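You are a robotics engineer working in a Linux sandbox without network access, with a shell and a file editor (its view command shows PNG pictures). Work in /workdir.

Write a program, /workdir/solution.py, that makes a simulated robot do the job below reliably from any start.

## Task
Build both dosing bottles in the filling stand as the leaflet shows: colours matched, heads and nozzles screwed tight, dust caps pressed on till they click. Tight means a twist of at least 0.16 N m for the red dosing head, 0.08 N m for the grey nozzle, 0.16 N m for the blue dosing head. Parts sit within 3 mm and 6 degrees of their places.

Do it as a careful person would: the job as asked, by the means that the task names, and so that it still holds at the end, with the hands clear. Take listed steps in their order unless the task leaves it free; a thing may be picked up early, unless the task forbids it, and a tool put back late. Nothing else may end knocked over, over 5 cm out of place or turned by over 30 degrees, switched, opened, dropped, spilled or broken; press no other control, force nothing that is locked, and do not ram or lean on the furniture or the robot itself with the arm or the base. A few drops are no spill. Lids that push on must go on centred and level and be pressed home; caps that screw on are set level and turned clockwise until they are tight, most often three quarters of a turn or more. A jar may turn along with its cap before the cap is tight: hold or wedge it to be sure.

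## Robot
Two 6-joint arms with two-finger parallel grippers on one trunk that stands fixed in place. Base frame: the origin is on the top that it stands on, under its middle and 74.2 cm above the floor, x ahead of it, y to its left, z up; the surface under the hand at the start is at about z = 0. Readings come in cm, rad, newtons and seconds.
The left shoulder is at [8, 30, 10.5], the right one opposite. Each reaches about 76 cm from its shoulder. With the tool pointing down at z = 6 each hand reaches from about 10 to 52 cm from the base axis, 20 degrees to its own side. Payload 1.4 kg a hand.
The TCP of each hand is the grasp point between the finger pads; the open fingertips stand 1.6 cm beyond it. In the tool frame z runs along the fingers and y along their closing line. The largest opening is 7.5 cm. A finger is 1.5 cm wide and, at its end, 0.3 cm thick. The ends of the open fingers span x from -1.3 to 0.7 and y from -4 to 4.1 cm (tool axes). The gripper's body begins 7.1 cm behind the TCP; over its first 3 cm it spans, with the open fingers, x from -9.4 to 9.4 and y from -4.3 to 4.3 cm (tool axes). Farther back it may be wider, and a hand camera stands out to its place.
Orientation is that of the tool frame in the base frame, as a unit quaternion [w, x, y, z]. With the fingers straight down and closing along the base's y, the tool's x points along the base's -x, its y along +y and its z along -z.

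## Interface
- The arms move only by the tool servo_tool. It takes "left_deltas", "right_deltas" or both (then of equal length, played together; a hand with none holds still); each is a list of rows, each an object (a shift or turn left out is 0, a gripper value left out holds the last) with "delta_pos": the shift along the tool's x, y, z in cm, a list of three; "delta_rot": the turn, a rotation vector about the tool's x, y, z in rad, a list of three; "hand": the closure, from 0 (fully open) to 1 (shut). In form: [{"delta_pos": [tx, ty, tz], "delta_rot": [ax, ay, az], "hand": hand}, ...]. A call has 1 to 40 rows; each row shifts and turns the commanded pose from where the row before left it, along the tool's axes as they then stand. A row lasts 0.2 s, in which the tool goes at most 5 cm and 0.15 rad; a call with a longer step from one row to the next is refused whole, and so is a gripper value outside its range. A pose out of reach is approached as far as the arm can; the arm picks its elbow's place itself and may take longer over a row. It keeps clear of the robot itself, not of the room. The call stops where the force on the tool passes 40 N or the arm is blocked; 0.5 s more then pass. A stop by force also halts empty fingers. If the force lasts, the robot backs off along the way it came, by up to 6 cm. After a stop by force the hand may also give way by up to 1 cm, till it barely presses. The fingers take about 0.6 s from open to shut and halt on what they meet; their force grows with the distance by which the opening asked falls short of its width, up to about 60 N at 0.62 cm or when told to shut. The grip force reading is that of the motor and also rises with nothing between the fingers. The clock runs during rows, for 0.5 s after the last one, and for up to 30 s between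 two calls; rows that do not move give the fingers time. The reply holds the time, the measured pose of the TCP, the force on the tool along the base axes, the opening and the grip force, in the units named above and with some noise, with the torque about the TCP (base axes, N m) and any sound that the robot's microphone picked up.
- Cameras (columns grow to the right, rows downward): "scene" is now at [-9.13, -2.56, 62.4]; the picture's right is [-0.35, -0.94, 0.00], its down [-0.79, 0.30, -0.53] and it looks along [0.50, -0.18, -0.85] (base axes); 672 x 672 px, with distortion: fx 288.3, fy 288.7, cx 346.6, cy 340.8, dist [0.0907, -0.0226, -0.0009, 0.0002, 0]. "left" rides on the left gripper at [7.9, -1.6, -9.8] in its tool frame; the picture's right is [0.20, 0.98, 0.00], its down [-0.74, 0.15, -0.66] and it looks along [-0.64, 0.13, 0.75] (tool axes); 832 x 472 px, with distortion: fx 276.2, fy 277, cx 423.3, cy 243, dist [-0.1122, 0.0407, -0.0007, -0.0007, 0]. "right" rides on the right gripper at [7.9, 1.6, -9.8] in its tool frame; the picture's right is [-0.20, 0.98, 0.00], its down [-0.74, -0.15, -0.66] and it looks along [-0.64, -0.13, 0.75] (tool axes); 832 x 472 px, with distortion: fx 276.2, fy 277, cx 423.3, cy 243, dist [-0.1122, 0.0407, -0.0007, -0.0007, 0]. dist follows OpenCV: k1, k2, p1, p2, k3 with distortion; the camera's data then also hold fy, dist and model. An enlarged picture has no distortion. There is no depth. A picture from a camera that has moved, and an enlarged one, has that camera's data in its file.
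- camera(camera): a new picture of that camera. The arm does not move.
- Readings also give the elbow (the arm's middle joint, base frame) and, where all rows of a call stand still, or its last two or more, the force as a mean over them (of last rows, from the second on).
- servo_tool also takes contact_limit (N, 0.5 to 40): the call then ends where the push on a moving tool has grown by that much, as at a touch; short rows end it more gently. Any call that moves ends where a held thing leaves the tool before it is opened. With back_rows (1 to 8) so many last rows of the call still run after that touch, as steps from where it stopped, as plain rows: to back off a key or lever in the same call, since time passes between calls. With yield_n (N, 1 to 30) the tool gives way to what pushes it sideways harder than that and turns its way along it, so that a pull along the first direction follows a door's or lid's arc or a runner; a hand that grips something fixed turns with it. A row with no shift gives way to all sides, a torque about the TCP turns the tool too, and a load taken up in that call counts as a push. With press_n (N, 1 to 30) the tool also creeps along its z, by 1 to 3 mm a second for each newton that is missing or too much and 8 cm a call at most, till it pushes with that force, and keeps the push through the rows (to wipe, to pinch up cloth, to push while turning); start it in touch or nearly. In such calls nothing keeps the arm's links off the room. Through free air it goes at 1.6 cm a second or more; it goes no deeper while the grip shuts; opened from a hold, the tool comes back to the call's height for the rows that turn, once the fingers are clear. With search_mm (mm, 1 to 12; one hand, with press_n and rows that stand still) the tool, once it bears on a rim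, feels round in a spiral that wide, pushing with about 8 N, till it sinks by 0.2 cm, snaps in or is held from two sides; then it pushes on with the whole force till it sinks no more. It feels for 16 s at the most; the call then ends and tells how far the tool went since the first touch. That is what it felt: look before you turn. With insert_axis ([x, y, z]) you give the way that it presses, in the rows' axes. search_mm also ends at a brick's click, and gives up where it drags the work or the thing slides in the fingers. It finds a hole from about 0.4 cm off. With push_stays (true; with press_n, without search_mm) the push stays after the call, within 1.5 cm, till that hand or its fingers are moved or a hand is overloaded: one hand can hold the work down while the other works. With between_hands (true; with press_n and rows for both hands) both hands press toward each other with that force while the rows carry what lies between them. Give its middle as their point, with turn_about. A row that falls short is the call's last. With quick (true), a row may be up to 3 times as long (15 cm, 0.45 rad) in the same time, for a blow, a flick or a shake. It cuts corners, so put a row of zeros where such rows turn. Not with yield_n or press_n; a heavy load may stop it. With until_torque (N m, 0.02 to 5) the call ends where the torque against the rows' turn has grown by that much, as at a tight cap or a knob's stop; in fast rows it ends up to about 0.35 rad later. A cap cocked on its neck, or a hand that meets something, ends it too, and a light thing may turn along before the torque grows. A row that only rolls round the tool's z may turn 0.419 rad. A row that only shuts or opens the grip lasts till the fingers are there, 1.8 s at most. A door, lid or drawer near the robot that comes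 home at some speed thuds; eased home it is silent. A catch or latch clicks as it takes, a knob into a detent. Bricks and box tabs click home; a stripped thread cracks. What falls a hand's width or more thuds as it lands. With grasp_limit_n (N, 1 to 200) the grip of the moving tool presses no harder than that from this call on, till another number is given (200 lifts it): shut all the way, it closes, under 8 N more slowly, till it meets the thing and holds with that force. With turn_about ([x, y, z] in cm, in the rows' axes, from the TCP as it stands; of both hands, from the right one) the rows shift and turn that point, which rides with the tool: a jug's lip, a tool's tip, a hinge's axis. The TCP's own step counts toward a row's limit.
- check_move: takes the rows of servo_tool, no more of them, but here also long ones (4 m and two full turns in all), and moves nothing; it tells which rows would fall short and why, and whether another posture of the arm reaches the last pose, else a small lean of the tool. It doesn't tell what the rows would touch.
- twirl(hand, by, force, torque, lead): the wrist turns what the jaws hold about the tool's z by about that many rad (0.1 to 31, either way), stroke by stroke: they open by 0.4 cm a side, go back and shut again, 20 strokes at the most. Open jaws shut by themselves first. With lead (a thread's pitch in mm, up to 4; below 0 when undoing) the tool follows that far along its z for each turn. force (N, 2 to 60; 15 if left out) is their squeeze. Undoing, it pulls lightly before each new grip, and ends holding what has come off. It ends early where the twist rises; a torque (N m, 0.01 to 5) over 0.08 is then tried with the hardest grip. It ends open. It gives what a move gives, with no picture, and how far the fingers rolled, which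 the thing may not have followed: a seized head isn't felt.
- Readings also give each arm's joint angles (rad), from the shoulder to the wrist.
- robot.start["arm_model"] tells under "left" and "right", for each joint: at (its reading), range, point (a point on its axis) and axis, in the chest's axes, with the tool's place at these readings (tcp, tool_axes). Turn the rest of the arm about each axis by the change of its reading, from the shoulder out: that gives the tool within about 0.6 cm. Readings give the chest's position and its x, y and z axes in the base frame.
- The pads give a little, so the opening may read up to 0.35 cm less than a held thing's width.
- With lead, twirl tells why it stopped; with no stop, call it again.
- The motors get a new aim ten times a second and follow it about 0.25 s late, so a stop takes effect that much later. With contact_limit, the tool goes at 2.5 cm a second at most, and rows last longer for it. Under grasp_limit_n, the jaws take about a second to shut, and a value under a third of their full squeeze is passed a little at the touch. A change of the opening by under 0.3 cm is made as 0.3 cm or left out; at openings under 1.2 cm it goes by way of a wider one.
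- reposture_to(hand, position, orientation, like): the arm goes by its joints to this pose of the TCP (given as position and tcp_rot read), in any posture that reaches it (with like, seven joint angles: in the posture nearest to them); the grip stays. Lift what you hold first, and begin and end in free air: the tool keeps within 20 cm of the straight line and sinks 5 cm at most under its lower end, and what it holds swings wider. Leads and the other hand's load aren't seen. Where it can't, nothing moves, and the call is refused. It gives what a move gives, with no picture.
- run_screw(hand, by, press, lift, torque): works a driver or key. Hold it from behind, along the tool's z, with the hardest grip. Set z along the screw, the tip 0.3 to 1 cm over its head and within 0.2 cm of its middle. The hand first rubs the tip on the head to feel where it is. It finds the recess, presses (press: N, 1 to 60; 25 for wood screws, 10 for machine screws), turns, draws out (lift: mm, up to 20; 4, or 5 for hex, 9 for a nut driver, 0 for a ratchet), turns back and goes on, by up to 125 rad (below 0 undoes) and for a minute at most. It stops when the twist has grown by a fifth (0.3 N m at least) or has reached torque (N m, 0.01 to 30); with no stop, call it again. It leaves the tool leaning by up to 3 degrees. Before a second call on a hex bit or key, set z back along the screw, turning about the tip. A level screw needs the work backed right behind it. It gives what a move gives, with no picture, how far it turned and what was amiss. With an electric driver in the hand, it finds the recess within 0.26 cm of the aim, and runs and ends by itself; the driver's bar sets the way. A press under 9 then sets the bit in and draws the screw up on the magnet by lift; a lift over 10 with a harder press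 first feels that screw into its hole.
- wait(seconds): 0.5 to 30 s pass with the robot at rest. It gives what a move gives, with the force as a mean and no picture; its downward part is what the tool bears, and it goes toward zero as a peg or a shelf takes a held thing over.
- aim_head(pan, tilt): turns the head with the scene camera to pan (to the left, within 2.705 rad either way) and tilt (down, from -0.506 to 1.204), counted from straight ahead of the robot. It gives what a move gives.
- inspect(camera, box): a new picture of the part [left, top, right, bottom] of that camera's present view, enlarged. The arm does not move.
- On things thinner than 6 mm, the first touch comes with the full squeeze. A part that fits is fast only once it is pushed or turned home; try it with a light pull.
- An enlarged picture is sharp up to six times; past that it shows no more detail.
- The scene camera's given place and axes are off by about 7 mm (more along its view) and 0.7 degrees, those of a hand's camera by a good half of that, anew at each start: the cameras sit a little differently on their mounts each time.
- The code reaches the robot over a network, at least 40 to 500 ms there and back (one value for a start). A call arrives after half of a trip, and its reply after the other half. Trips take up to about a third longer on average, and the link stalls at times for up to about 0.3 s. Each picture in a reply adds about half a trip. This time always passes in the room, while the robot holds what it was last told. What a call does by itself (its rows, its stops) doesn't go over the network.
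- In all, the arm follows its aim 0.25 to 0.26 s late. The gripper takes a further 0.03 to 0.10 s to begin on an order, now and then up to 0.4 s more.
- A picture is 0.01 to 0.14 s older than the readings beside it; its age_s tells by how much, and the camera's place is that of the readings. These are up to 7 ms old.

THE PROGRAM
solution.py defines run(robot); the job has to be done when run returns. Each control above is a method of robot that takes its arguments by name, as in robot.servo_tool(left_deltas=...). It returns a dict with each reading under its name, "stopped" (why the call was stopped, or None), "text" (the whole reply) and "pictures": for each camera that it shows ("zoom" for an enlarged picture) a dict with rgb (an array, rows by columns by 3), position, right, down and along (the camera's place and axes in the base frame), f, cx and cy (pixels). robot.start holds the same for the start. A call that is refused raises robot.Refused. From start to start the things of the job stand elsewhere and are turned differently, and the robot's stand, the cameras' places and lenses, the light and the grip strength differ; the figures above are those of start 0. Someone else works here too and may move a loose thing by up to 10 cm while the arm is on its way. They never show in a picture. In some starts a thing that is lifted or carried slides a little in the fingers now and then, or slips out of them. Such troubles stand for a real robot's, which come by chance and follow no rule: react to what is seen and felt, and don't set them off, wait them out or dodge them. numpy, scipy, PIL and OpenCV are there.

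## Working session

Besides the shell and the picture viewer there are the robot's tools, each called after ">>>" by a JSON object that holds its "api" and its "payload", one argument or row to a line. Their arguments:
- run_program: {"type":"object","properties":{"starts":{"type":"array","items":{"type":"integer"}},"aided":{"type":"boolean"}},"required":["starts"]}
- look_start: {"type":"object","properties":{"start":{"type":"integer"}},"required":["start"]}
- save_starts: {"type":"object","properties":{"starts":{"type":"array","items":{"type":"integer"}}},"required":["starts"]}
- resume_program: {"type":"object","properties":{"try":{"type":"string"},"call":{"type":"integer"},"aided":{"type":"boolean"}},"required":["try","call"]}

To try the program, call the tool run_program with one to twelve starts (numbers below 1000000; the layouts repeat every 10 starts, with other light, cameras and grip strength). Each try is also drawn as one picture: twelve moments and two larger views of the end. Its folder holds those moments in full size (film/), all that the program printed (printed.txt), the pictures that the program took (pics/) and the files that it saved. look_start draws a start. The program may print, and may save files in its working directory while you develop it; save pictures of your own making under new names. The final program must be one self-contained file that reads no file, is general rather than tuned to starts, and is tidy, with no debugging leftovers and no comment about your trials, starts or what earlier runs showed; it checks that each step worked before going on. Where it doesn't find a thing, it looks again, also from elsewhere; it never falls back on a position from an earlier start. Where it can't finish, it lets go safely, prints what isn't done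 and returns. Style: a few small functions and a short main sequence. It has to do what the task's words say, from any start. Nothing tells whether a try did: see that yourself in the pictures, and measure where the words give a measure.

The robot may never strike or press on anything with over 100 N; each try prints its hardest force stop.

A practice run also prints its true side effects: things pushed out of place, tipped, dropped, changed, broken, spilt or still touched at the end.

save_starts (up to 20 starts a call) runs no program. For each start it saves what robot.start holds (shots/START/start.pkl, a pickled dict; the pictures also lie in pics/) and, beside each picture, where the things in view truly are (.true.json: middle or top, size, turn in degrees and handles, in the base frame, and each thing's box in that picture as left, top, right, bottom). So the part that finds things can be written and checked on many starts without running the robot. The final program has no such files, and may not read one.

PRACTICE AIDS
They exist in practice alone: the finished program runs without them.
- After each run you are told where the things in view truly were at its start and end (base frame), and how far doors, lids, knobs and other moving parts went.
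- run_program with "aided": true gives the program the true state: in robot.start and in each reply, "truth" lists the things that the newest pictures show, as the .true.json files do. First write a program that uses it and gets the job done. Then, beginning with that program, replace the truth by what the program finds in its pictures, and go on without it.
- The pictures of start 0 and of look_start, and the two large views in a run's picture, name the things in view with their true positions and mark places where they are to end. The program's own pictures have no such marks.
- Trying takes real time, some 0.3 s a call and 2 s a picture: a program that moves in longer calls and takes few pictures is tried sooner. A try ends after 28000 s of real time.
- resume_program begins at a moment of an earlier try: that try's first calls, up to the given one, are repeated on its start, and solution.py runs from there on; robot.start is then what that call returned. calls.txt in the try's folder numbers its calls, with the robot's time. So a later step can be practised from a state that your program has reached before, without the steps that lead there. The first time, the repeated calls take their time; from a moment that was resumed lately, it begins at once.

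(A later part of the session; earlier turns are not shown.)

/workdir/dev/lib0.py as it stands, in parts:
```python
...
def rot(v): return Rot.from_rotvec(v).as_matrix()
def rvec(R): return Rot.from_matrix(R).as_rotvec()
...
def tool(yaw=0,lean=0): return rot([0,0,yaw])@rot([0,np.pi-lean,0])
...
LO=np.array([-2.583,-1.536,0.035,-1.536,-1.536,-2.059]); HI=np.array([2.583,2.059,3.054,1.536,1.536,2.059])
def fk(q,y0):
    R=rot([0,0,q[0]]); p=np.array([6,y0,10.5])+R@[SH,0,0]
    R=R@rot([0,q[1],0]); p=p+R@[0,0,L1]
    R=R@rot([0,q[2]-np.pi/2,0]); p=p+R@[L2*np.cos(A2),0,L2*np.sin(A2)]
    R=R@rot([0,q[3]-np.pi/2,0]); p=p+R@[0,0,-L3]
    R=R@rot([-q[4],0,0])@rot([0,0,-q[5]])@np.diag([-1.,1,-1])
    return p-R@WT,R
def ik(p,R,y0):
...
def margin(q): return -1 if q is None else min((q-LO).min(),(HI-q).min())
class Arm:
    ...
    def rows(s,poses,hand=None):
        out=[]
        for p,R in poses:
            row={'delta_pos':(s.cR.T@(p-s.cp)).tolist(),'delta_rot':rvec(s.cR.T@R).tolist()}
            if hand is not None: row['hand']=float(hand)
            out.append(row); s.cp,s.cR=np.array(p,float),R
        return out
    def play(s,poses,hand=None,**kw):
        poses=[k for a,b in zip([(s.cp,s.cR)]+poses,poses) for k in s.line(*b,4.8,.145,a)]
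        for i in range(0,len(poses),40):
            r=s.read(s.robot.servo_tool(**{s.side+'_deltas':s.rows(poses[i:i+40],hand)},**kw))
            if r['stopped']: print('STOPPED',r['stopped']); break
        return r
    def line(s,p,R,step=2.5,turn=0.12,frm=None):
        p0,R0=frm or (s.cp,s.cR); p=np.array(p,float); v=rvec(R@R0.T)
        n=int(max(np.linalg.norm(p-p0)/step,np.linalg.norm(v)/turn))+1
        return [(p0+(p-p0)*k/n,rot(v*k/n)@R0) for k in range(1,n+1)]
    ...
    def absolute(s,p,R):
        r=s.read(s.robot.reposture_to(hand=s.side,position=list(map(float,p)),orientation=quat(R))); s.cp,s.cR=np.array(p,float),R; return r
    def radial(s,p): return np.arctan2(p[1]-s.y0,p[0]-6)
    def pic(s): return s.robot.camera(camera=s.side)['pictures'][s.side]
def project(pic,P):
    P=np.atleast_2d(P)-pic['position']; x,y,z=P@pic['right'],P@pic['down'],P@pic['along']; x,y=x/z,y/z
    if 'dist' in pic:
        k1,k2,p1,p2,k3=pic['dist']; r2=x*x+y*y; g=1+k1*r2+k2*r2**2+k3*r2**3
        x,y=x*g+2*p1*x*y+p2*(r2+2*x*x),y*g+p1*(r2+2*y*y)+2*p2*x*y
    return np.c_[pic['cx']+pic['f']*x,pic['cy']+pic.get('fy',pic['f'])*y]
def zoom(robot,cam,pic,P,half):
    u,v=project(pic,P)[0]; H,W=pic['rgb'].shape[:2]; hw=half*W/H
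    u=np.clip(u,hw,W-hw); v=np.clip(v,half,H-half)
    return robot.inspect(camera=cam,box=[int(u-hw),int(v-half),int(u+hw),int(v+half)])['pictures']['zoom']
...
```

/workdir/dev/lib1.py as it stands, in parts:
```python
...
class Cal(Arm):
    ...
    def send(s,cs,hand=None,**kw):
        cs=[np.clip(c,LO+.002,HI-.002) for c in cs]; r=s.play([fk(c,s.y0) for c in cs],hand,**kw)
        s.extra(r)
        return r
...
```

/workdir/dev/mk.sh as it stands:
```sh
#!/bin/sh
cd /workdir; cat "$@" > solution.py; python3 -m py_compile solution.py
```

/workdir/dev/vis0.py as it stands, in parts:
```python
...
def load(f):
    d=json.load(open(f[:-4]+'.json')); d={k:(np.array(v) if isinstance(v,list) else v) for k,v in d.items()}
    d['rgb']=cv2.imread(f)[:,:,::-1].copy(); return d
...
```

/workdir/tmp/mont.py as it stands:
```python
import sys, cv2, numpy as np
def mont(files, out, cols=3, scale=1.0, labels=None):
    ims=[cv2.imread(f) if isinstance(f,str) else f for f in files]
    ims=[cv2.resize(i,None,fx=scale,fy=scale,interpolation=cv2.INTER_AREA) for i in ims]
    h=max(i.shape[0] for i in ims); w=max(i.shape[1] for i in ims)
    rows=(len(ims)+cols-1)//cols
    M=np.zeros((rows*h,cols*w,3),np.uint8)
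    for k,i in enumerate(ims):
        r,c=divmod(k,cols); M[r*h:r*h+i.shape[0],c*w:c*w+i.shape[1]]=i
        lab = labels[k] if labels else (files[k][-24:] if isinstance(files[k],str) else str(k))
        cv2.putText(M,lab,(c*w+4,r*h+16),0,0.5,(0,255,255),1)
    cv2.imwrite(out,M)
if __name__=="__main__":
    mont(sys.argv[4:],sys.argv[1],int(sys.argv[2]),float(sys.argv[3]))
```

>>> {"api": "run_program", "payload": {
  "starts": [3],
  "aided": true
}}

```text
start 3: the program ran to its end; ended at 103 s after 71 calls; force stops 0; side effects: none; picture: runs/014_start3/film.png
truly, at the start (base frame, cm): filling stand middle [21.6, -38.4, 1.4], turned -122.0 degrees; iron oxide bottle middle [21.0, -2.6, 5.0], turned -84.0 degrees; pin guide middle [15.6, -15.2, 1.5], turned -84.0 degrees; dosing pin middle [21.8, -8.6, 3.0], turned -84.0 degrees; hanger collar middle [14.5, -3.3, 0.8], turned -84.0 degrees; cobalt oxide bottle middle [19.0, -75.0, 5.0], turned -103.0 degrees; pin guide middle [15.2, -61.8, 1.5], turned -103.0 degrees; dosing pin middle [20.5, -69.2, 3.0], turned -103.0 degrees; hanger collar middle [12.6, -73.5, 0.8], turned -103.0 degrees; red dosing head middle [22.8, -20.6, 3.1], turned 96.0 degrees; grey nozzle middle [16.2, -21.2, 1.7], turned 96.0 degrees; red dust cap middle [15.0, -9.3, 2.5], turned 96.0 degrees; blue dosing head middle [23.0, -57.4, 3.1], turned 77.0 degrees; grey nozzle middle [16.5, -55.9, 1.7], turned 77.0 degrees; blue dust cap middle [13.9, -67.7, 2.5], turned 77.0 degrees; dosing bottle leaflet middle [44.6, -28.7, 13.3], turned -90.0 degrees
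truly, at the end (base frame, cm): filling stand middle [21.6, -38.4, 1.4], turned -122.0 degrees; iron oxide bottle middle [24.5, -33.6, 5.4], turned -157.0 degrees; pin guide middle [19.2, -31.9, 1.1], turned -178.0 degrees; dosing pin middle [24.7, -33.9, 10.4], turned -148.0 degrees; hanger collar middle [14.5, -3.2, 0.8], turned -84.0 degrees; cobalt oxide bottle middle [19.0, -75.0, 5.0], turned -103.0 degrees; pin guide middle [15.2, -61.8, 1.5], turned -103.0 degrees; dosing pin middle [20.5, -69.2, 3.0], turned -103.0 degrees; hanger collar middle [12.6, -73.5, 0.8], turned -103.0 degrees; red dosing head middle [22.8, -20.5, 3.1], turned 96.0 degrees; grey nozzle middle [16.2, -21.2, 1.7], turned 96.0 degrees; red dust cap middle [15.1, -9.2, 2.5], turned 96.0 degrees; blue dosing head middle [23.0, -57.4, 3.1], turned 77.0 degrees; grey nozzle middle [16.5, -55.9, 1.7], turned 77.0 degrees; blue dust cap middle [13.9, -67.7, 2.5], turned 77.0 degrees; towel middle [32.5, 18.2, 1.7], its own corners [[28.6, 10.9, 0.1], [24.9, 20.5, 0.1], [29.6, 32.8, 0.1], [45.9, 15.1, 0.1]], 34% lying open
 T bottle [24.5, -33.6, 5.4] yaw -157.0 tilt 0 [0.8, 10.0]
       T stand [21.6, -38.4, 1.4] yaw -122.0 tilt 0 [0.0, 2.8]
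       T bottle [24.5, -33.6, 5.4] yaw -157.0 tilt 0 [0.8, 10.0]
       T pin [21.8, -8.6, 3.0] yaw -84.0 tilt 0 [0.4, 5.6]
  77.7 at part [21.675 -8.637  4.796] err [-0.075 -0.017 -0.004] [ 0.1 -0.1  0.1] F [0.9 0.7 0.7] M [-0.01, -0.01, -0.05] w 2.99 0.0 lag [ 0.01  -0.019 -0.009  0.009  0.013  0.012]
  77.7 settled 0 [21.675 -8.637  4.796] err [-0.075 -0.017 -0.004] [ 0.1 -0.1  0.1] F [0.9 0.7 0.7] M [-0.01, -0.01, -0.05] w 2.99 0.0 lag [ 0.01  -0.019 -0.009  0.009  0.013  0.012]
  81.1 gripped [21.657 -8.636  4.653] err [-0.093 -0.016 -0.147] [-0.1  0.   0.1] F [-0.3 -0.2  6.2] M [-0.02, 0.0, 0.0] w 1.08 13.2 lag [ 0.011 -0.013 -0.009  0.008  0.013  0.013]
  85.0 lifted [21.79  -8.572 13.108]  F [-1.1  0.5 -1.5] M [0.03, -0.05, -0.03] w 1.08 13.3 lag [ 0.008  0.018  0.02  -0.012  0.013  0.012]
       T pin [21.9, -8.6, 11.4] yaw -84.0 tilt 1 [8.8, 14.1]
  91.0 over [ 24.57  -33.731  16.201] err [ 0.042 -0.097  0.001] [-0.   0.2  0.1] F [ 1.1 -0.2  2.1] M [0.04, -0.01, -0.03] w 1.08 13.1 lag [-0.012  0.019 -0.018  0.014 -0.012  0.007]
  96.1 settled 4 [ 24.554 -33.639  16.196] err [ 0.026 -0.006 -0.004] [-0.1 -0.1  0.4] F [ 1.2 -1.2  0.7] M [-0.03, 0.01, -0.01] w 1.08 13.1 lag [-0.007  0.013 -0.013  0.011  0.012  0.006]
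       T stand [21.6, -38.4, 1.4] yaw -122.0 tilt 0 [0.0, 2.8]
       T bottle [24.5, -33.6, 5.4] yaw -157.0 tilt 0 [0.8, 10.0]
       T pin [24.6, -33.7, 14.4] yaw -147.0 tilt 0 [11.8, 17.0]
  98.9 down [ 24.549 -33.712  13.953] err [ 0.021 -0.079 -0.047] [ 0.   0.1 -0. ] F [0.5 0.4 0.1] M [0.05, 0.03, 0.06] w 1.08 13.5 lag [ 0.005  0.016 -0.014  0.011 -0.013 -0.015]
       T stand [21.6, -38.4, 1.4] yaw -122.0 tilt 0 [0.0, 2.8]
       T bottle [24.5, -33.6, 5.4] yaw -157.0 tilt 0 [0.8, 10.0]
       T pin [24.7, -33.8, 12.2] yaw -148.0 tilt 0 [9.6, 14.8]
       T stand [21.6, -38.4, 1.4] yaw -122.0 tilt 0 [0.0, 2.8]
       T bottle [24.5, -33.6, 5.4] yaw -157.0 tilt 0 [0.8, 10.0]
       T pin [24.6, -33.8, 12.2] yaw -148.0 tilt 0 [9.6, 14.8]
       T stand [21.6, -38.4, 1.4] yaw -122.0 tilt 0 [0.0, 2.8]
       T bottle [24.5, -33.6, 5.4] yaw -157.0 tilt 0 [0.8, 10.0]
       T pin [24.7, -33.9, 10.4] yaw -148.0 tilt 0 [7.8, 13.0]
       T stand [21.6, -38.4, 1.4] yaw -122.0 tilt 0 [0.0, 2.8]
       T bottle [24.5, -33.6, 5.4] yaw -157.0 tilt 0 [0.8, 10.0]
       T pin [24.7, -33.9, 10.4] yaw -148.0 tilt 0 [7.8, 13.0]
```

```bash
cd /workdir; grep -v "T stand" runs/014_start3/printed.txt | cut -c1-200; python3 tmp/mont.py tmp/a.png 4 0.48 $(ls runs/014_start3/pics/*zoom.png | tail -n +5)
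```

```text
       T bottle [21.0, -2.6, 5.0] yaw -84.0 tilt 0 [0.4, 9.6]
  10.3 at part [21.02  -2.656  5.615] err [ 0.014 -0.019  0.115] [ 0.1 -0.2  0.2] F [-0.2 -0.1  1.6] M [-0.06, -0.01, -0.04] w 6.01 0.0 lag [ 0.008 -0.019 -0.013  0.012  0.013  0.008]
  10.3 settled 0 [21.02  -2.656  5.615] err [ 0.014 -0.019  0.115] [ 0.1 -0.2  0.2] F [-0.2 -0.1  1.6] M [-0.06, -0.01, -0.04] w 6.01 0.0 lag [ 0.008 -0.019 -0.013  0.012  0.013  0.008]
  13.3 gripped [21.032 -2.636  5.596] err [0.026 0.001 0.096] [ 0.2 -0.   0.1] F [-0.4  0.3  5.3] M [-0.09, -0.01, 0.04] w 3.89 25.8 lag [ 0.007 -0.017 -0.015  0.013  0.01   0.01 ]
  17.1 lifted [21.035 -2.547 12.632]  F [ 0.  -0.3 -2.1] M [0.04, 0.02, -0.01] w 3.89 25.0 lag [ 0.007  0.034  0.019 -0.012 -0.015  0.013]
       T bottle [21.0, -2.6, 12.0] yaw -85.0 tilt 1 [7.3, 16.7]
  24.4 over [ 24.502 -33.612   8.324] err [-0.026  0.021 -0.076] [ 0.1  0.7 -0.3] F [ 1.4 -0.1  0. ] M [-0.04, 0.04, -0.01] w 3.89 24.9 lag [-0.007 -0.002 -0.019  0.018  0.014  0.018]
  24.4 settled 0 [ 24.502 -33.612   8.324] err [-0.026  0.021 -0.076] [ 0.1  0.7 -0.3] F [ 1.4 -0.1  0. ] M [-0.04, 0.04, -0.01] w 3.89 24.9 lag [-0.007 -0.002 -0.019  0.018  0.014  0.018]
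       T bottle [24.5, -33.7, 7.7] yaw -157.0 tilt 1 [3.1, 12.3]
  27.4 down [ 25.072 -33.659   6.143] err [ 0.545 -0.026  0.243] [ 0.2 -0.9  0.2] F [0.7 1.7 5.4] M [-0.04, -0.15, 0.03] w 3.89 25.1 lag [ 0.007 -0.009 -0.027  0.006  0.006  0.008]
       T bottle [25.1, -33.8, 5.6] yaw -157.0 tilt 9 [0.7, 10.6]
       T bottle [25.1, -33.8, 5.6] yaw -156.0 tilt 9 [0.7, 10.6]
       T bottle [25.1, -33.8, 5.6] yaw -156.0 tilt 9 [0.7, 10.6]
       T guide [15.6, -15.2, 1.5] yaw -84.0 tilt 0 [0.4, 2.6]
  40.1 at part [ 15.547 -15.308   3.364] err [-0.076 -0.091 -0.036] [-0.2  0.4  0.2] F [ 1.1 -0.3  0.3] M [0.0, 0.0, 0.0] w 3.53 0.0 lag [-0.01  -0.011 -0.014  0.016 -0.015  0.007]
  45.2 settled 4 [ 15.626 -15.169   3.533] err [0.003 0.048 0.133] [-0.1  0.4  0.3] F [ 1.  -0.2  1. ] M [-0.02, 0.0, -0.04] w 3.53 0.1 lag [-0.01  -0.008 -0.016  0.014 -0.014  0.005]
  48.5 gripped [ 15.615 -15.189   3.52 ] err [-0.008  0.028  0.12 ] [-0.2  0.4  0.4] F [0.3 0.3 4.7] M [0.02, 0.03, 0.0] w 1.3 19.7 lag [-0.008 -0.007 -0.016  0.015 -0.012  0.005]
  52.3 lifted [ 15.594 -15.211  13.129]  F [-0.1 -1.6 -1.4] M [0.02, -0.03, -0.02] w 1.3 19.8 lag [-0.006 -0.016  0.024 -0.015 -0.012  0.008]
       T guide [15.6, -15.3, 11.1] yaw -85.0 tilt 1 [10.0, 12.2]
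  58.1 over [ 24.568 -33.679  13.641] err [ 0.041 -0.046  0.041] [ 0.   0.2 -0. ] F [ 1.2 -1.   1.7] M [0.02, 0.05, 0.0] w 1.3 19.2 lag [-0.009  0.019 -0.019  0.015 -0.012 -0.013]
  63.2 settled 4 [ 24.395 -33.597  13.674] err [-0.133  0.036  0.074] [-0.   0.1  0.1] F [ 0.6 -0.2  0.9] M [-0.02, 0.01, 0.02] w 1.3 19.8 lag [-0.007  0.01  -0.014  0.016  0.009 -0.012]
       T bottle [25.1, -33.8, 5.6] yaw -156.0 tilt 9 [0.7, 10.6]
       T guide [24.4, -33.7, 11.6] yaw -101.0 tilt 0 [10.5, 12.8]
  65.7 down [ 23.921 -33.517  13.196] err [-0.606  0.116  1.296] [ 0.  -0.1  0.1] F [-1.9  1.9 16.4] M [0.05, 0.0, -0.03] w 1.3 19.5 lag [ 0.008 -0.023 -0.049  0.069 -0.013  0.011]
       T bottle [24.9, -33.7, 5.6] yaw -156.0 tilt 6 [0.7, 10.4]
       T guide [23.9, -33.6, 11.3] yaw -101.0 tilt 4 [10.1, 12.5]
       T bottle [24.9, -33.7, 5.6] yaw -156.0 tilt 6 [0.7, 10.4]
       T guide [23.9, -33.6, 11.3] yaw -101.0 tilt 4 [10.1, 12.5]
       T bottle [24.5, -33.6, 5.4] yaw -157.0 tilt 0 [0.8, 10.0]
       T bottle [24.5, -33.6, 5.4] yaw -157.0 tilt 0 [0.8, 10.0]
       T pin [21.8, -8.6, 3.0] yaw -84.0 tilt 0 [0.4, 5.6]
  77.7 at part [21.675 -8.637  4.796] err [-0.075 -0.017 -0.004] [ 0.1 -0.1  0.1] F [0.9 0.7 0.7] M [-0.01, -0.01, -0.05] w 2.99 0.0 lag [ 0.01  -0.019 -0.009  0.009  0.013  0.012]
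  77.7 settled 0 [21.675 -8.637  4.796] err [-0.075 -0.017 -0.004] [ 0.1 -0.1  0.1] F [0.9 0.7 0.7] M [-0.01, -0.01, -0.05] w 2.99 0.0 lag [ 0.01  -0.019 -0.009  0.009  0.013  0.012]
  81.1 gripped [21.657 -8.636  4.653] err [-0.093 -0.016 -0.147] [-0.1  0.   0.1] F [-0.3 -0.2  6.2] M [-0.02, 0.0, 0.0] w 1.08 13.2 lag [ 0.011 -0.013 -0.009  0.008  0.013  0.013]
  85.0 lifted [21.79  -8.572 13.108]  F [-1.1  0.5 -1.5] M [0.03, -0.05, -0.03] w 1.08 13.3 lag [ 0.008  0.018  0.02  -0.012  0.013  0.012]
       T pin [21.9, -8.6, 11.4] yaw -84.0 tilt 1 [8.8, 14.1]
  91.0 over [ 24.57  -33.731  16.201] err [ 0.042 -0.097  0.001] [-0.   0.2  0.1] F [ 1.1 -0.2  2.1] M [0.04, -0.01, -0.03] w 1.08 13.1 lag [-0.012  0.019 -0.018  0.014 -0.012  0.007]
  96.1 settled 4 [ 24.554 -33.639  16.196] err [ 0.026 -0.006 -0.004] [-0.1 -0.1  0.4] F [ 1.2 -1.2  0.7] M [-0.03, 0.01, -0.01] w 1.08 13.1 lag [-0.007  0.013 -0.013  0.011  0.012  0.006]
       T bottle [24.5, -33.6, 5.4] yaw -157.0 tilt 0 [0.8, 10.0]
       T pin [24.6, -33.7, 14.4] yaw -147.0 tilt 0 [11.8, 17.0]
  98.9 down [ 24.549 -33.712  13.953] err [ 0.021 -0.079 -0.047] [ 0.   0.1 -0. ] F [0.5 0.4 0.1] M [0.05, 0.03, 0.06] w 1.08 13.5 lag [ 0.005  0.016 -0.014  0.011 -0.013 -0.015]
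       T bottle [24.5, -33.6, 5.4] yaw -157.0 tilt 0 [0.8, 10.0]
       T pin [24.7, -33.8, 12.2] yaw -148.0 tilt 0 [9.6, 14.8]
       T bottle [24.5, -33.6, 5.4] yaw -157.0 tilt 0 [0.8, 10.0]
       T pin [24.6, -33.8, 12.2] yaw -148.0 tilt 0 [9.6, 14.8]
       T bottle [24.5, -33.6, 5.4] yaw -157.0 tilt 0 [0.8, 10.0]
       T pin [24.7, -33.9, 10.4] yaw -148.0 tilt 0 [7.8, 13.0]
       T bottle [24.5, -33.6, 5.4] yaw -157.0 tilt 0 [0.8, 10.0]
       T pin [24.7, -33.9, 10.4] yaw -148.0 tilt 0 [7.8, 13.0]
```

View /workdir/tmp/a.png

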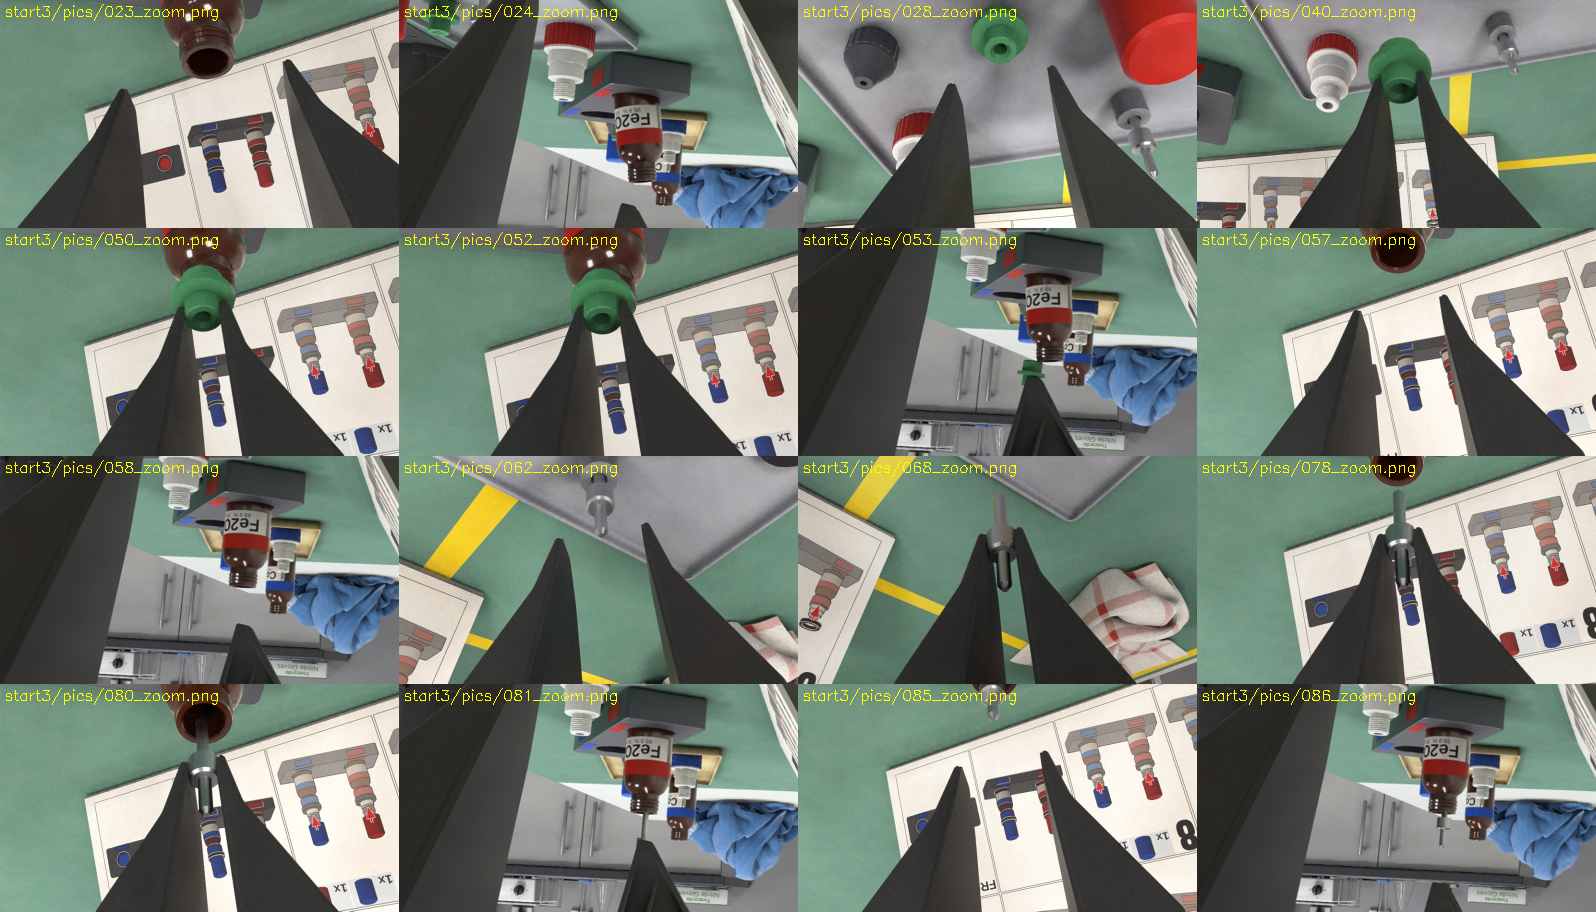

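```bash
cd /workdir; cat > dev/e7.py <<'E'
def run(robot):
    a=Cal(robot,'right'); log=[]
    a.absolute(np.array([24.5,-33.6,14.]),tool(-.2,0.18)); c0=a.c.copy()
    for j in range(6):
        c=c0.copy(); c[j]-=.04; a.send([c]*2); c[j]=c0[j]; a.send([c]*2)
        for k,d in enumerate([.002]*14+[-.002]*32+[.002]*26):
            c[j]+=d; a.send([c]); log.append((j,c.copy(),a.q.copy(),a.p.copy(),a.r['right_joint angles']))
    pickle.dump(log,open('e7.pkl','wb'))
E
dev/mk.sh dev/lib0.py dev/lib1.py dev/e7.py
```

```text
(no output)
```

>>> {"api": "run_program", "payload": {
  "starts": [3]
}}

```text
start 3: the program ran to its end; ended at 371 s after 445 calls; force stops 0; side effects: none; picture: runs/015_start3/film.png
truly, at the start (base frame, cm): filling stand middle [21.6, -38.4, 1.4], turned -122.0 degrees; iron oxide bottle middle [21.0, -2.6, 5.0], turned -84.0 degrees; pin guide middle [15.6, -15.2, 1.5], turned -84.0 degrees; dosing pin middle [21.8, -8.6, 3.0], turned -84.0 degrees; hanger collar middle [14.5, -3.3, 0.8], turned -84.0 degrees; cobalt oxide bottle middle [19.0, -75.0, 5.0], turned -103.0 degrees; pin guide middle [15.2, -61.8, 1.5], turned -103.0 degrees; dosing pin middle [20.5, -69.2, 3.0], turned -103.0 degrees; hanger collar middle [12.6, -73.5, 0.8], turned -103.0 degrees; red dosing head middle [22.8, -20.6, 3.1], turned 96.0 degrees; grey nozzle middle [16.2, -21.2, 1.7], turned 96.0 degrees; red dust cap middle [15.0, -9.3, 2.5], turned 96.0 degrees; blue dosing head middle [23.0, -57.4, 3.1], turned 77.0 degrees; grey nozzle middle [16.5, -55.9, 1.7], turned 77.0 degrees; blue dust cap middle [13.9, -67.7, 2.5], turned 77.0 degrees; dosing bottle leaflet middle [44.6, -28.7, 13.3], turned -90.0 degrees
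truly, at the end (base frame, cm): filling stand middle [21.6, -38.4, 1.4], turned -122.0 degrees; iron oxide bottle middle [21.0, -2.6, 5.0], turned -84.0 degrees; pin guide middle [15.6, -15.2, 1.5], turned -84.0 degrees; dosing pin middle [21.8, -8.6, 3.0], turned -84.0 degrees; hanger collar middle [14.5, -3.3, 0.8], turned -84.0 degrees; cobalt oxide bottle middle [19.0, -75.0, 5.0], turned -103.0 degrees; pin guide middle [15.2, -61.8, 1.5], turned -103.0 degrees; dosing pin middle [20.5, -69.2, 3.0], turned -103.0 degrees; hanger collar middle [12.6, -73.5, 0.8], turned -103.0 degrees; red dosing head middle [22.8, -20.6, 3.1], turned 96.0 degrees; grey nozzle middle [16.2, -21.2, 1.7], turned 96.0 degrees; red dust cap middle [15.0, -9.3, 2.5], turned 96.0 degrees; blue dosing head middle [23.0, -57.4, 3.1], turned 77.0 degrees; grey nozzle middle [16.5, -55.9, 1.7], turned 77.0 degrees; blue dust cap middle [13.9, -67.7, 2.5], turned 77.0 degrees; towel middle [32.5, 18.2, 1.7], its own corners [[28.6, 10.9, 0.1], [24.9, 20.5, 0.1], [29.6, 32.8, 0.1], [45.9, 15.1, 0.1]], 34% lying open
```

```bash
cd /workdir; python3 -c "import matplotlib; print(matplotlib.__version__)"; python3 - <<'E'
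import pickle,numpy as np
np.set_printoptions(precision=1,suppress=True,linewidth=230)
L=pickle.load(open('runs/015_start3/e7.pkl','rb'))
for j in range(6):
    l=[x for x in L if x[0]==j]; c=np.array([x[1][j] for x in l]); q=np.array([x[2][j] for x in l]); P=np.array([x[3] for x in l])
    print('J',j+1); print('lag',np.round((q-c)*1000).astype(int)); print('step',np.round(np.diff(q)*1000).astype(int)); print('mm',np.linalg.norm(np.diff(P,axis=0),axis=1)*10)
E
```

```text
J 1
lag [-15 -12 -11 -10  -7  -8  -7  -9 -11 -13  -9 -11  -8 -10  -8  -5  -3  -1  -1   1   2   5   5   4   6   6   9  11   8  10  10  10   3   5   6   8   5   6   8   7   8  10  11  12  11   9   7   4   2   0  -1   0  -3  -5  -4  -5  -7
  -9 -12  -7  -9  -9 -11 -12 -12 -11 -11 -11 -12 -12 -12 -10]
step [ 4  4  3  5  1  3  0  0  0  6  0  4  0  0  0  0  0 -1  0 -1  1 -2 -3  0 -2  1  0 -5  0 -2 -3 -9  0  0  0 -5  0  0 -3  0  0 -2 -1 -3 -4  0  0  0  0  1  3 -1  0  3  0  0  0 -1  6  0  2  0  1  2  2  2  2  2  1  2  5]
mm [0.8 0.9 0.6 0.9 0.1 0.5 0.1 0.1 0.1 1.  0.2 1.1 0.2 0.  0.1 0.  0.  0.2 0.1 0.3 0.1 0.3 0.2 0.1 0.3 0.2 0.1 1.2 0.1 0.3 0.5 1.6 0.1 0.1 0.1 1.  0.1 0.  0.6 0.1 0.  0.3 0.7 0.5 0.6 0.1 0.1 0.  0.1 0.2 0.5 0.2 0.1 0.6 0.1 0.1 0.
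 0.1 1.1 0.1 0.3 0.1 0.3 0.4 0.4 0.3 0.4 0.3 0.2 0.4 1. ]
J 2
lag [-11 -10 -10 -12 -12 -14 -11 -13 -13 -11 -13 -13  -9 -11  -9  -8  -6  -4  -2   0   2   4   6   8  10  12  14  16  18  16  16  16  12  14  16  18  14  16  18  12  14  16  18  12  14  16  14  12   9   7   6   4   2   0  -2  -4  -6
  -8 -10 -12 -14  -8  -9  -9 -11  -8 -10 -12 -14  -9 -11 -11]
step [ 3  2  0  2  0  5  0  2  4  0  2  6  0  0  0  0  0  0  0  0  0  0  0  0  0  0  0  0 -4 -2 -2 -6  0  0  0 -7  0  0 -8  0  0  0 -8  0  0  0  0 -2  0  2  0  0  0  0  0  0  0  0  0  0  8  0  2  0  5  0  0  0  7  0  2]
mm [0.8 0.2 0.1 0.1 0.  1.3 0.  0.1 0.7 0.  0.1 1.3 0.  0.  0.2 0.  0.3 0.  0.1 0.3 0.  0.  0.1 0.  0.1 0.1 0.  0.1 0.5 0.1 0.7 1.2 0.3 0.  0.1 0.7 0.1 0.  1.4 0.1 0.  0.  1.2 0.1 0.  0.6 0.4 0.3 0.1 0.4 0.1 0.  0.  0.  0.  0.  0.1
 0.  0.  0.4 1.  0.2 0.  0.1 1.4 0.4 0.  0.  1.2 0.1 0.4]
J 3
lag [-19 -18 -17 -17 -18 -21 -21 -17 -13 -14 -15 -14 -12 -14 -11 -10  -8  -7  -5  -3  -1   0   4   5   7   9  10  13  14  16  18  18  19  20  20  22  24  23  24  22  23  24  24  19  20  19  16  15  13  10   8   6   4   1   0  -2  -4
  -6  -8  -9 -11 -13 -15 -11 -13 -14 -16 -19 -18 -17 -17 -19]
step [ 3  3  2  0 -1  2  6  6  1  1  4  4  0  0 -1  0 -1  0  0  0  0  1 -1  0  0 -1  1 -1  0 -1 -2 -1 -1 -2  0 -1 -3 -1 -5  0 -1 -2 -7 -2 -3 -1  1  0  0  0  0  0  0  0  0  0  0  0  0  1  0  0  6  0  1  0 -1  3  3  2  0]
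mm [1.2 0.6 0.5 0.1 0.2 1.  1.7 1.8 0.3 0.5 1.7 1.  0.1 0.1 0.1 0.3 0.4 0.1 0.1 0.  0.1 0.1 0.1 0.1 0.1 0.2 0.1 0.2 0.5 0.5 0.7 0.1 0.4 0.6 0.3 0.2 0.9 0.1 1.5 0.1 0.6 0.9 1.6 0.9 1.2 0.2 0.1 0.1 0.1 0.5 0.1 0.1 0.1 0.3 0.1 0.  0.
 0.1 0.1 0.7 0.3 0.2 2.  0.1 0.1 0.1 0.1 0.6 0.9 0.7 0.3]
J 4
lag [-17 -16 -16 -16 -18 -13 -14 -16 -17 -15 -17 -19 -19 -16 -13 -11  -9  -7  -6  -4  -2   0   2   5   7   9  10  13  14  17  17  19  21  18  18  17  19  19  19  19  19  19  16  17  18  16  14  12  10   8   5   3   2   0  -2  -4  -6
  -8 -10 -11 -13 -15 -14 -13 -15 -16 -18 -20 -13 -15 -15 -17]
step [ 3  2  2  0  8  0  0  2  4  0  0  2  5  1  0  0  0 -1  0  0  0  0  0  0  0  0  0 -1  0 -2  0  0 -5 -2 -3  0 -2 -1 -2 -3 -2 -5 -2  0 -4  0  0  0  0  0  0  0  0  0  0  0  0  0  2  0  0  3  3  0  2  0  0  9  0  2  0]
mm [1.2 0.5 0.6 0.1 1.2 0.7 0.3 0.2 1.5 0.2 0.6 0.5 1.3 0.4 0.  0.  0.2 0.2 0.2 0.  0.  0.3 0.3 0.3 0.1 0.1 0.2 0.1 0.2 0.4 0.5 0.  0.8 0.4 1.  0.1 0.8 0.3 0.7 0.9 0.4 1.1 0.1 0.4 1.  0.1 0.  0.4 0.2 0.1 0.  0.2 0.6 0.1 0.  0.  0.5
 0.  0.1 0.4 0.2 0.7 0.6 0.5 0.7 0.2 0.  1.6 0.1 0.3 0.1]
J 5
lag [-16 -18 -14 -16 -18 -16 -16 -18 -11 -14 -16 -14 -14 -16 -14 -12 -10  -8  -4  -4  -2  -2   0   2   4   6   8  10  12  14  14  12  14  16  19  14  16  16  18  18  18  16  16  18  16  18  16  14  12   7   8   6   4   2   0  -2  -4
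  -6  -8 -10 -12 -15 -17 -10 -10 -12 -14 -14 -14 -16 -18 -12]
step [ 0  6  0  0  4  2  0  8  0  0  4  2  0  0  0  0  0  2 -2  0 -2  0  0  0  0  0  0  0  0 -2 -4  0  0  0 -6  0 -2  0 -2 -2 -4 -2  0 -4  0  0  0  0 -2  2  0  0  0  0  0  0  0  0  0  0  0  0  9  2  0  0  2  2  0  0  8]
mm [0.  0.7 0.1 0.  1.  0.1 0.  0.9 0.4 0.  0.6 0.2 0.5 0.3 0.2 0.3 0.  0.1 0.4 0.  0.4 0.  0.2 0.  0.4 0.2 0.5 0.  0.5 0.1 0.2 0.1 0.2 0.5 0.1 0.2 0.1 0.1 0.8 0.1 0.9 0.2 0.  0.3 0.3 0.  0.  0.1 0.2 0.2 0.  0.1 0.  0.  0.4 0.3 0.
 0.1 0.  0.4 0.2 0.1 0.8 0.1 0.4 0.4 0.1 0.2 0.  0.4 0.7]
J 6
lag [-17 -15 -14 -15  -6  -7  -6  -7  -9 -11 -13  -9 -10 -12  -5  -3  -1   1   3   5   7   9  11  12  14  16  16  13  14  16  13  15  17  15  15  16  16  16  18  14  14  15  16  15  15  18  14  11   6   5   4   2   0  -2  -5  -3  -5
  -7 -11  -7  -9  -6  -8  -7  -8 -10  -4  -2  -4  -6  -8  -8]
step [ 4  3  1 10  1  3  1  0  0  0  6  1  0  6  0  0  0  0  0 -1  0  0 -1  0  0 -2 -5 -1  0 -5  0  0 -3 -2 -1 -2 -2  0 -6 -2 -1  0 -3 -2  1 -3  0 -3  0  1  0  0  0  0  3  0  0 -1  6  0  5  0  3  1  0  8  4  0  0  0  2]
mm [0.1 0.  0.2 0.7 0.2 0.  0.2 0.  0.  0.  0.2 0.1 0.  0.8 0.  0.  0.  0.  0.3 0.2 0.1 0.3 0.1 0.  0.  0.  0.7 0.2 0.  0.  0.1 0.  0.  0.1 0.1 0.1 0.  0.1 0.6 0.1 0.2 0.1 0.  0.3 0.2 0.5 0.1 0.1 0.1 0.3 0.1 0.  0.  0.1 0.  0.  0.
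 0.4 0.1 0.  0.6 0.  0.2 0.2 0.  0.5 0.2 0.  0.  0.  0.1]Traceback (most recent call last):
  File "<string>", line 1, in <module>
    import matplotlib; print(matplotlib.__version__)
    ^^^^^^^^^^^^^^^^^
ModuleNotFoundError: No module named 'matplotlib'
```

```bash
cd /workdir
cat > dev/lib1.py <<'E'
TH3=np.array([-0.0043,0.0108,-0.0001,-0.0332,-0.0246,0.02,-0.208,0.0314,-0.1885,0.0028,-0.0054,0.0183,-0.7157,-0.3276,-0.2429,-0.0026,-0.0141,-0.0007,0.0032,0.0004,0.0006,0.0008,0.0022,0.0011]); TIP3=np.array([.288,.075,-.157])
MID=np.array([0,.002,.004,-.001,.001,.001]); DEAD=np.array([.008,.013,.019,.015,.012,.011])
def jac(q,y0):
    p,R=fk(q,y0); J=[]
    for e in np.eye(6):
        p1,R1=fk(q+1e-5*e,y0); J.append(np.r_[p1-p,rvec(R1@R.T)]/1e-5)
    return np.array(J).T
class Cal(Arm):
    x=TH3; tip=TIP3; sg=np.zeros(6); lost=False
    def true(s,q,sg=0):
        x=s.x; p,R=fk(q+x[:6]+x[18:24]*sg,s.y0); p=p+R@x[6:9]; R=R@rot(x[9:12]); p=p+R@s.tip; B=rot(x[15:18]); o=np.array([6,s.y0,0]); return B@(p-o)+o+x[12:15],B@R
    def solve(s,p,R):
        x=s.x; B=rot(x[15:18]); o=np.array([6,s.y0,0]); p=B.T@(p-o-x[12:15])+o; R=B.T@R; p=p-R@s.tip; R=R@rot(-x[9:12]); q=ik(p-R@x[6:9],R,s.y0)
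        return None if q is None else q-x[:6]
    @property
    def c(s): return ik(s.cp,s.cR,s.y0)
    def read(s,r):
        q0=getattr(s,'q',None); Arm.read(s,r)
        if q0 is not None: s.sg=np.clip(s.sg-(s.q-q0)/.003,-1,1)
        return r
    def now(s): return s.true(s.q,s.sg)
    def send(s,cs,hand=None,**kw):
        cs=[np.clip(c,LO+.002,HI-.002) for c in cs]; r=s.play([fk(c,s.y0) for c in cs],hand,**kw); s.extra(r); return r
    def extra(s,r):
        for k in r:
            if not (k.startswith(('left_','right_','chest','head','truth','pictures')) or k in('t','text','stopped') or 'allow a turn' in k): print('   !!',k,r[k])
        if any('out of reach' in k for k in r) or r['stopped']:
            s.cp,s.cR=s.p.copy(),s.R.copy(); s.lost=True
    def check(s,qs):
        keep=s.cp,s.cR; rows=s.rows([fk(q,s.y0) for q in qs]); s.cp,s.cR=keep
        return s.robot.check_move(**{s.side+'_deltas':rows})
    def glide(s,qs,hand=None,rest=2,**kw):
        prev=s.q; cs=[]; sg=np.zeros(6)
        for q in qs:
            d=q-prev; mv=np.abs(d)>.003; sg=np.where(mv,np.sign(d),sg); prev=np.where(mv,q,prev); cs.append(q-MID+(DEAD+s.x[18:24])*sg)
        return s.send(cs+[cs[-1]]*rest,hand,**kw)
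    def straight(s,p,R,step=1.5,**kw):
        L=s.line(p,R,step,.1,s.now()); qs=[s.solve(*k) for k in L]; assert min(map(margin,qs))>-.01,('limit',p,qs[-1]); return s.glide(qs,**kw)
    def swing(s,p,R,**kw):
        q=s.solve(p,R); assert margin(q)>-.01,('limit',p,q); n=int(max(np.abs(q-s.q).max(),np.linalg.norm(rvec(R@s.now()[1].T))*.8)/.08)+2
        return s.glide([s.q+(q-s.q)*k/n for k in range(1,n+1)],**kw)
    def relax(s,hand=None,n=1,**kw): return s.send([s.q-MID]*n,hand,**kw)
    def settle(s,xy,off=np.zeros(3),tol=.03,n=14):
        boost=np.zeros(2); js=[3,4]
        for i in range(n):
            p,R=s.now(); e=(np.array(xy[:2])-(p+R@off)[:2])
            if np.hypot(*e)<tol: break
            J=jac(s.q,s.y0); J=J[:3]+np.cross(J[3:].T,R@off).T; dq=np.linalg.solve(J[:2,js],e); mv=np.abs(dq)*np.linalg.norm(J[:2,js],axis=0)>tol*.6
            q0=s.q; c=q0-MID; c[js]+=mv*(dq+np.sign(dq)*(DEAD[js]+boost)); s.send([c])
            boost=np.where(mv&(np.abs(s.q-q0)[js]<.0012),boost+.0015,0)
        s.relax(); p,R=s.now(); print('   settled',i,(p+R@off)[:2]-xy[:2])
    def dip(s,dz,**kw):
        J=jac(s.q,s.y0); d=-dz/J[2,1]; c=s.q-MID; c[1]+=np.sign(d)*DEAD[1]; n=int(abs(dz)/.25)+1
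        return s.send([c+np.eye(6)[1]*d*k/n for k in range(1,n+1)],**kw)
    def tell(s,tag,p=None,R=None):
        p1,R1=s.now(); print('%6.1f'%s.r['t'],tag,p1,'' if p is None else 'err %s %s'%(p1-p,np.degrees(rvec(R1@R.T)).round(1)),'F',s.force,'M',s.r[s.side+'_moment'],'w',s.opening,s.r[s.side+'_finger_force'],'lag',((s.q-s.c)*1000).round().astype(int))
    def grip(s,w,n=4,**kw): return s.relax(1-w/7.5,n,**kw)
SHORT={'iron oxide bottle':'bottle','cobalt oxide bottle':'bottle','pin guide':'guide','dosing pin':'pin','hanger collar':'collar','red dosing head':'head','blue dosing head':'head','grey nozzle':'nozzle','red dust cap':'cap','blue dust cap':'cap','filling stand':'stand'}
def snap(robot,a,P=None,half=70):
    if P is None: r=robot.inspect(camera=a.side,box=[290,130,550,278])
    else:
        u,v=project(a.base_pic,P)[0]; r=robot.inspect(camera=a.side,box=[int(u-half*1.76),int(v-half),int(u+half*1.76),int(v+half)])
    o=[]
    for t in r.get('truth',[]):
        if t['name'] in SHORT and np.hypot(*(np.array(t['centre'][:2])-(a.now()[0][:2] if P is None else P[:2])))<(3 if t['name']!='filling stand' else 8): o.append('%s %s y%s t%s'%(SHORT[t['name']],t['centre'],t.get('yaw'),t.get('tilt')))
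    print('       T','; '.join(o))
def pick(robot,a,xy,z,w,force,lean=.18,roll=0,up=13):
    R=tool(a.radial(xy)+roll,lean); p=np.array([*xy,z])
    a.swing(np.array([*xy,13.]),R,hand=1-min(7.5,w+2)/7.5); a.straight(p+[0,0,2.5],R); a.straight(p,R,.6); a.settle(p,tol=.04); a.tell('at part',p,R)
    a.grip(0,7,grasp_limit_n=force); a.tell('gripped',p,R); a.straight(p+[0,0,2.5],R,.6); a.straight(np.array([*xy,up]),R); snap(robot,a)
def put(robot,a,xy,z0,z1,up,lean=.18,roll=0,dip=.6,foot=0):
    R=tool(a.radial(xy)+roll,lean); p=np.array([*xy,z0])
    a.swing(np.array([*xy,up]),R); a.straight(p,R,.6); a.tell('over',p,R); a.settle(p,R.T@[0,0,-foot]); snap(robot,a)
    a.dip(dip); a.tell('dipped',p,R)
    p=np.array([*xy,z1]); a.straight(p,R,.3); a.tell('down',p,R); snap(robot,a); return p,R
RED=np.array([21.577,-38.369])+rot([0,0,-2.128])[:2,:2]@[-5.58,0]
def setup(robot):
    a=Cal(robot,'right'); b=Arm(robot,'left')
    b.absolute(np.array([40,19,14.]),tool(-np.pi/2+.1,.7)); b.base_pic=b.pic()
    class B: side='left'; base_pic=b.base_pic
    return a,lambda z=11,h=40:snap(robot,B(),np.array([*RED,z]),h)
E
cat > dev/e4.py <<'E'
def run(robot):
    a,side=setup(robot)
    a.absolute(np.array([26,-26,15.]),tool(0,0.1))
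    pick(robot,a,(21.006,-2.637),4.9,4,55)
    p,R=put(robot,a,RED,7.55,5.2,13,foot=4.5); a.grip(6); a.straight(p+[0,0,8],R); snap(robot,a); side(7)
    pick(robot,a,(15.623,-15.217),3.4,1.35,30,roll=-.9)
    p,R=put(robot,a,RED,13.3,11.9,15,foot=3); side(); a.grip(3); a.straight(p+[0,0,3],R); snap(robot,a); side()
    pick(robot,a,(21.75,-8.62),4.9,1.1,25)
    p,R=put(robot,a,RED,16.0,13.3,17.5,foot=4.5); side(); a.grip(3); a.straight(p+[0,0,3.5],R); snap(robot,a); side()
E
dev/mk.sh dev/lib0.py dev/lib1.py dev/e4.py
cat > tmp/show.sh <<'E'
#!/bin/sh
# show.sh [skip] : print newest run log, montage of zooms
cd /workdir; d=$(ls -d runs/* | tail -1); echo $d; cut -c1-210 $d/printed.txt; python3 tmp/mont.py tmp/a.png 4 0.48 $(ls $d/pics/*zoom.png | tail -n ${1:-16})
E
chmod +x tmp/show.sh
```

```text
(no output)
```

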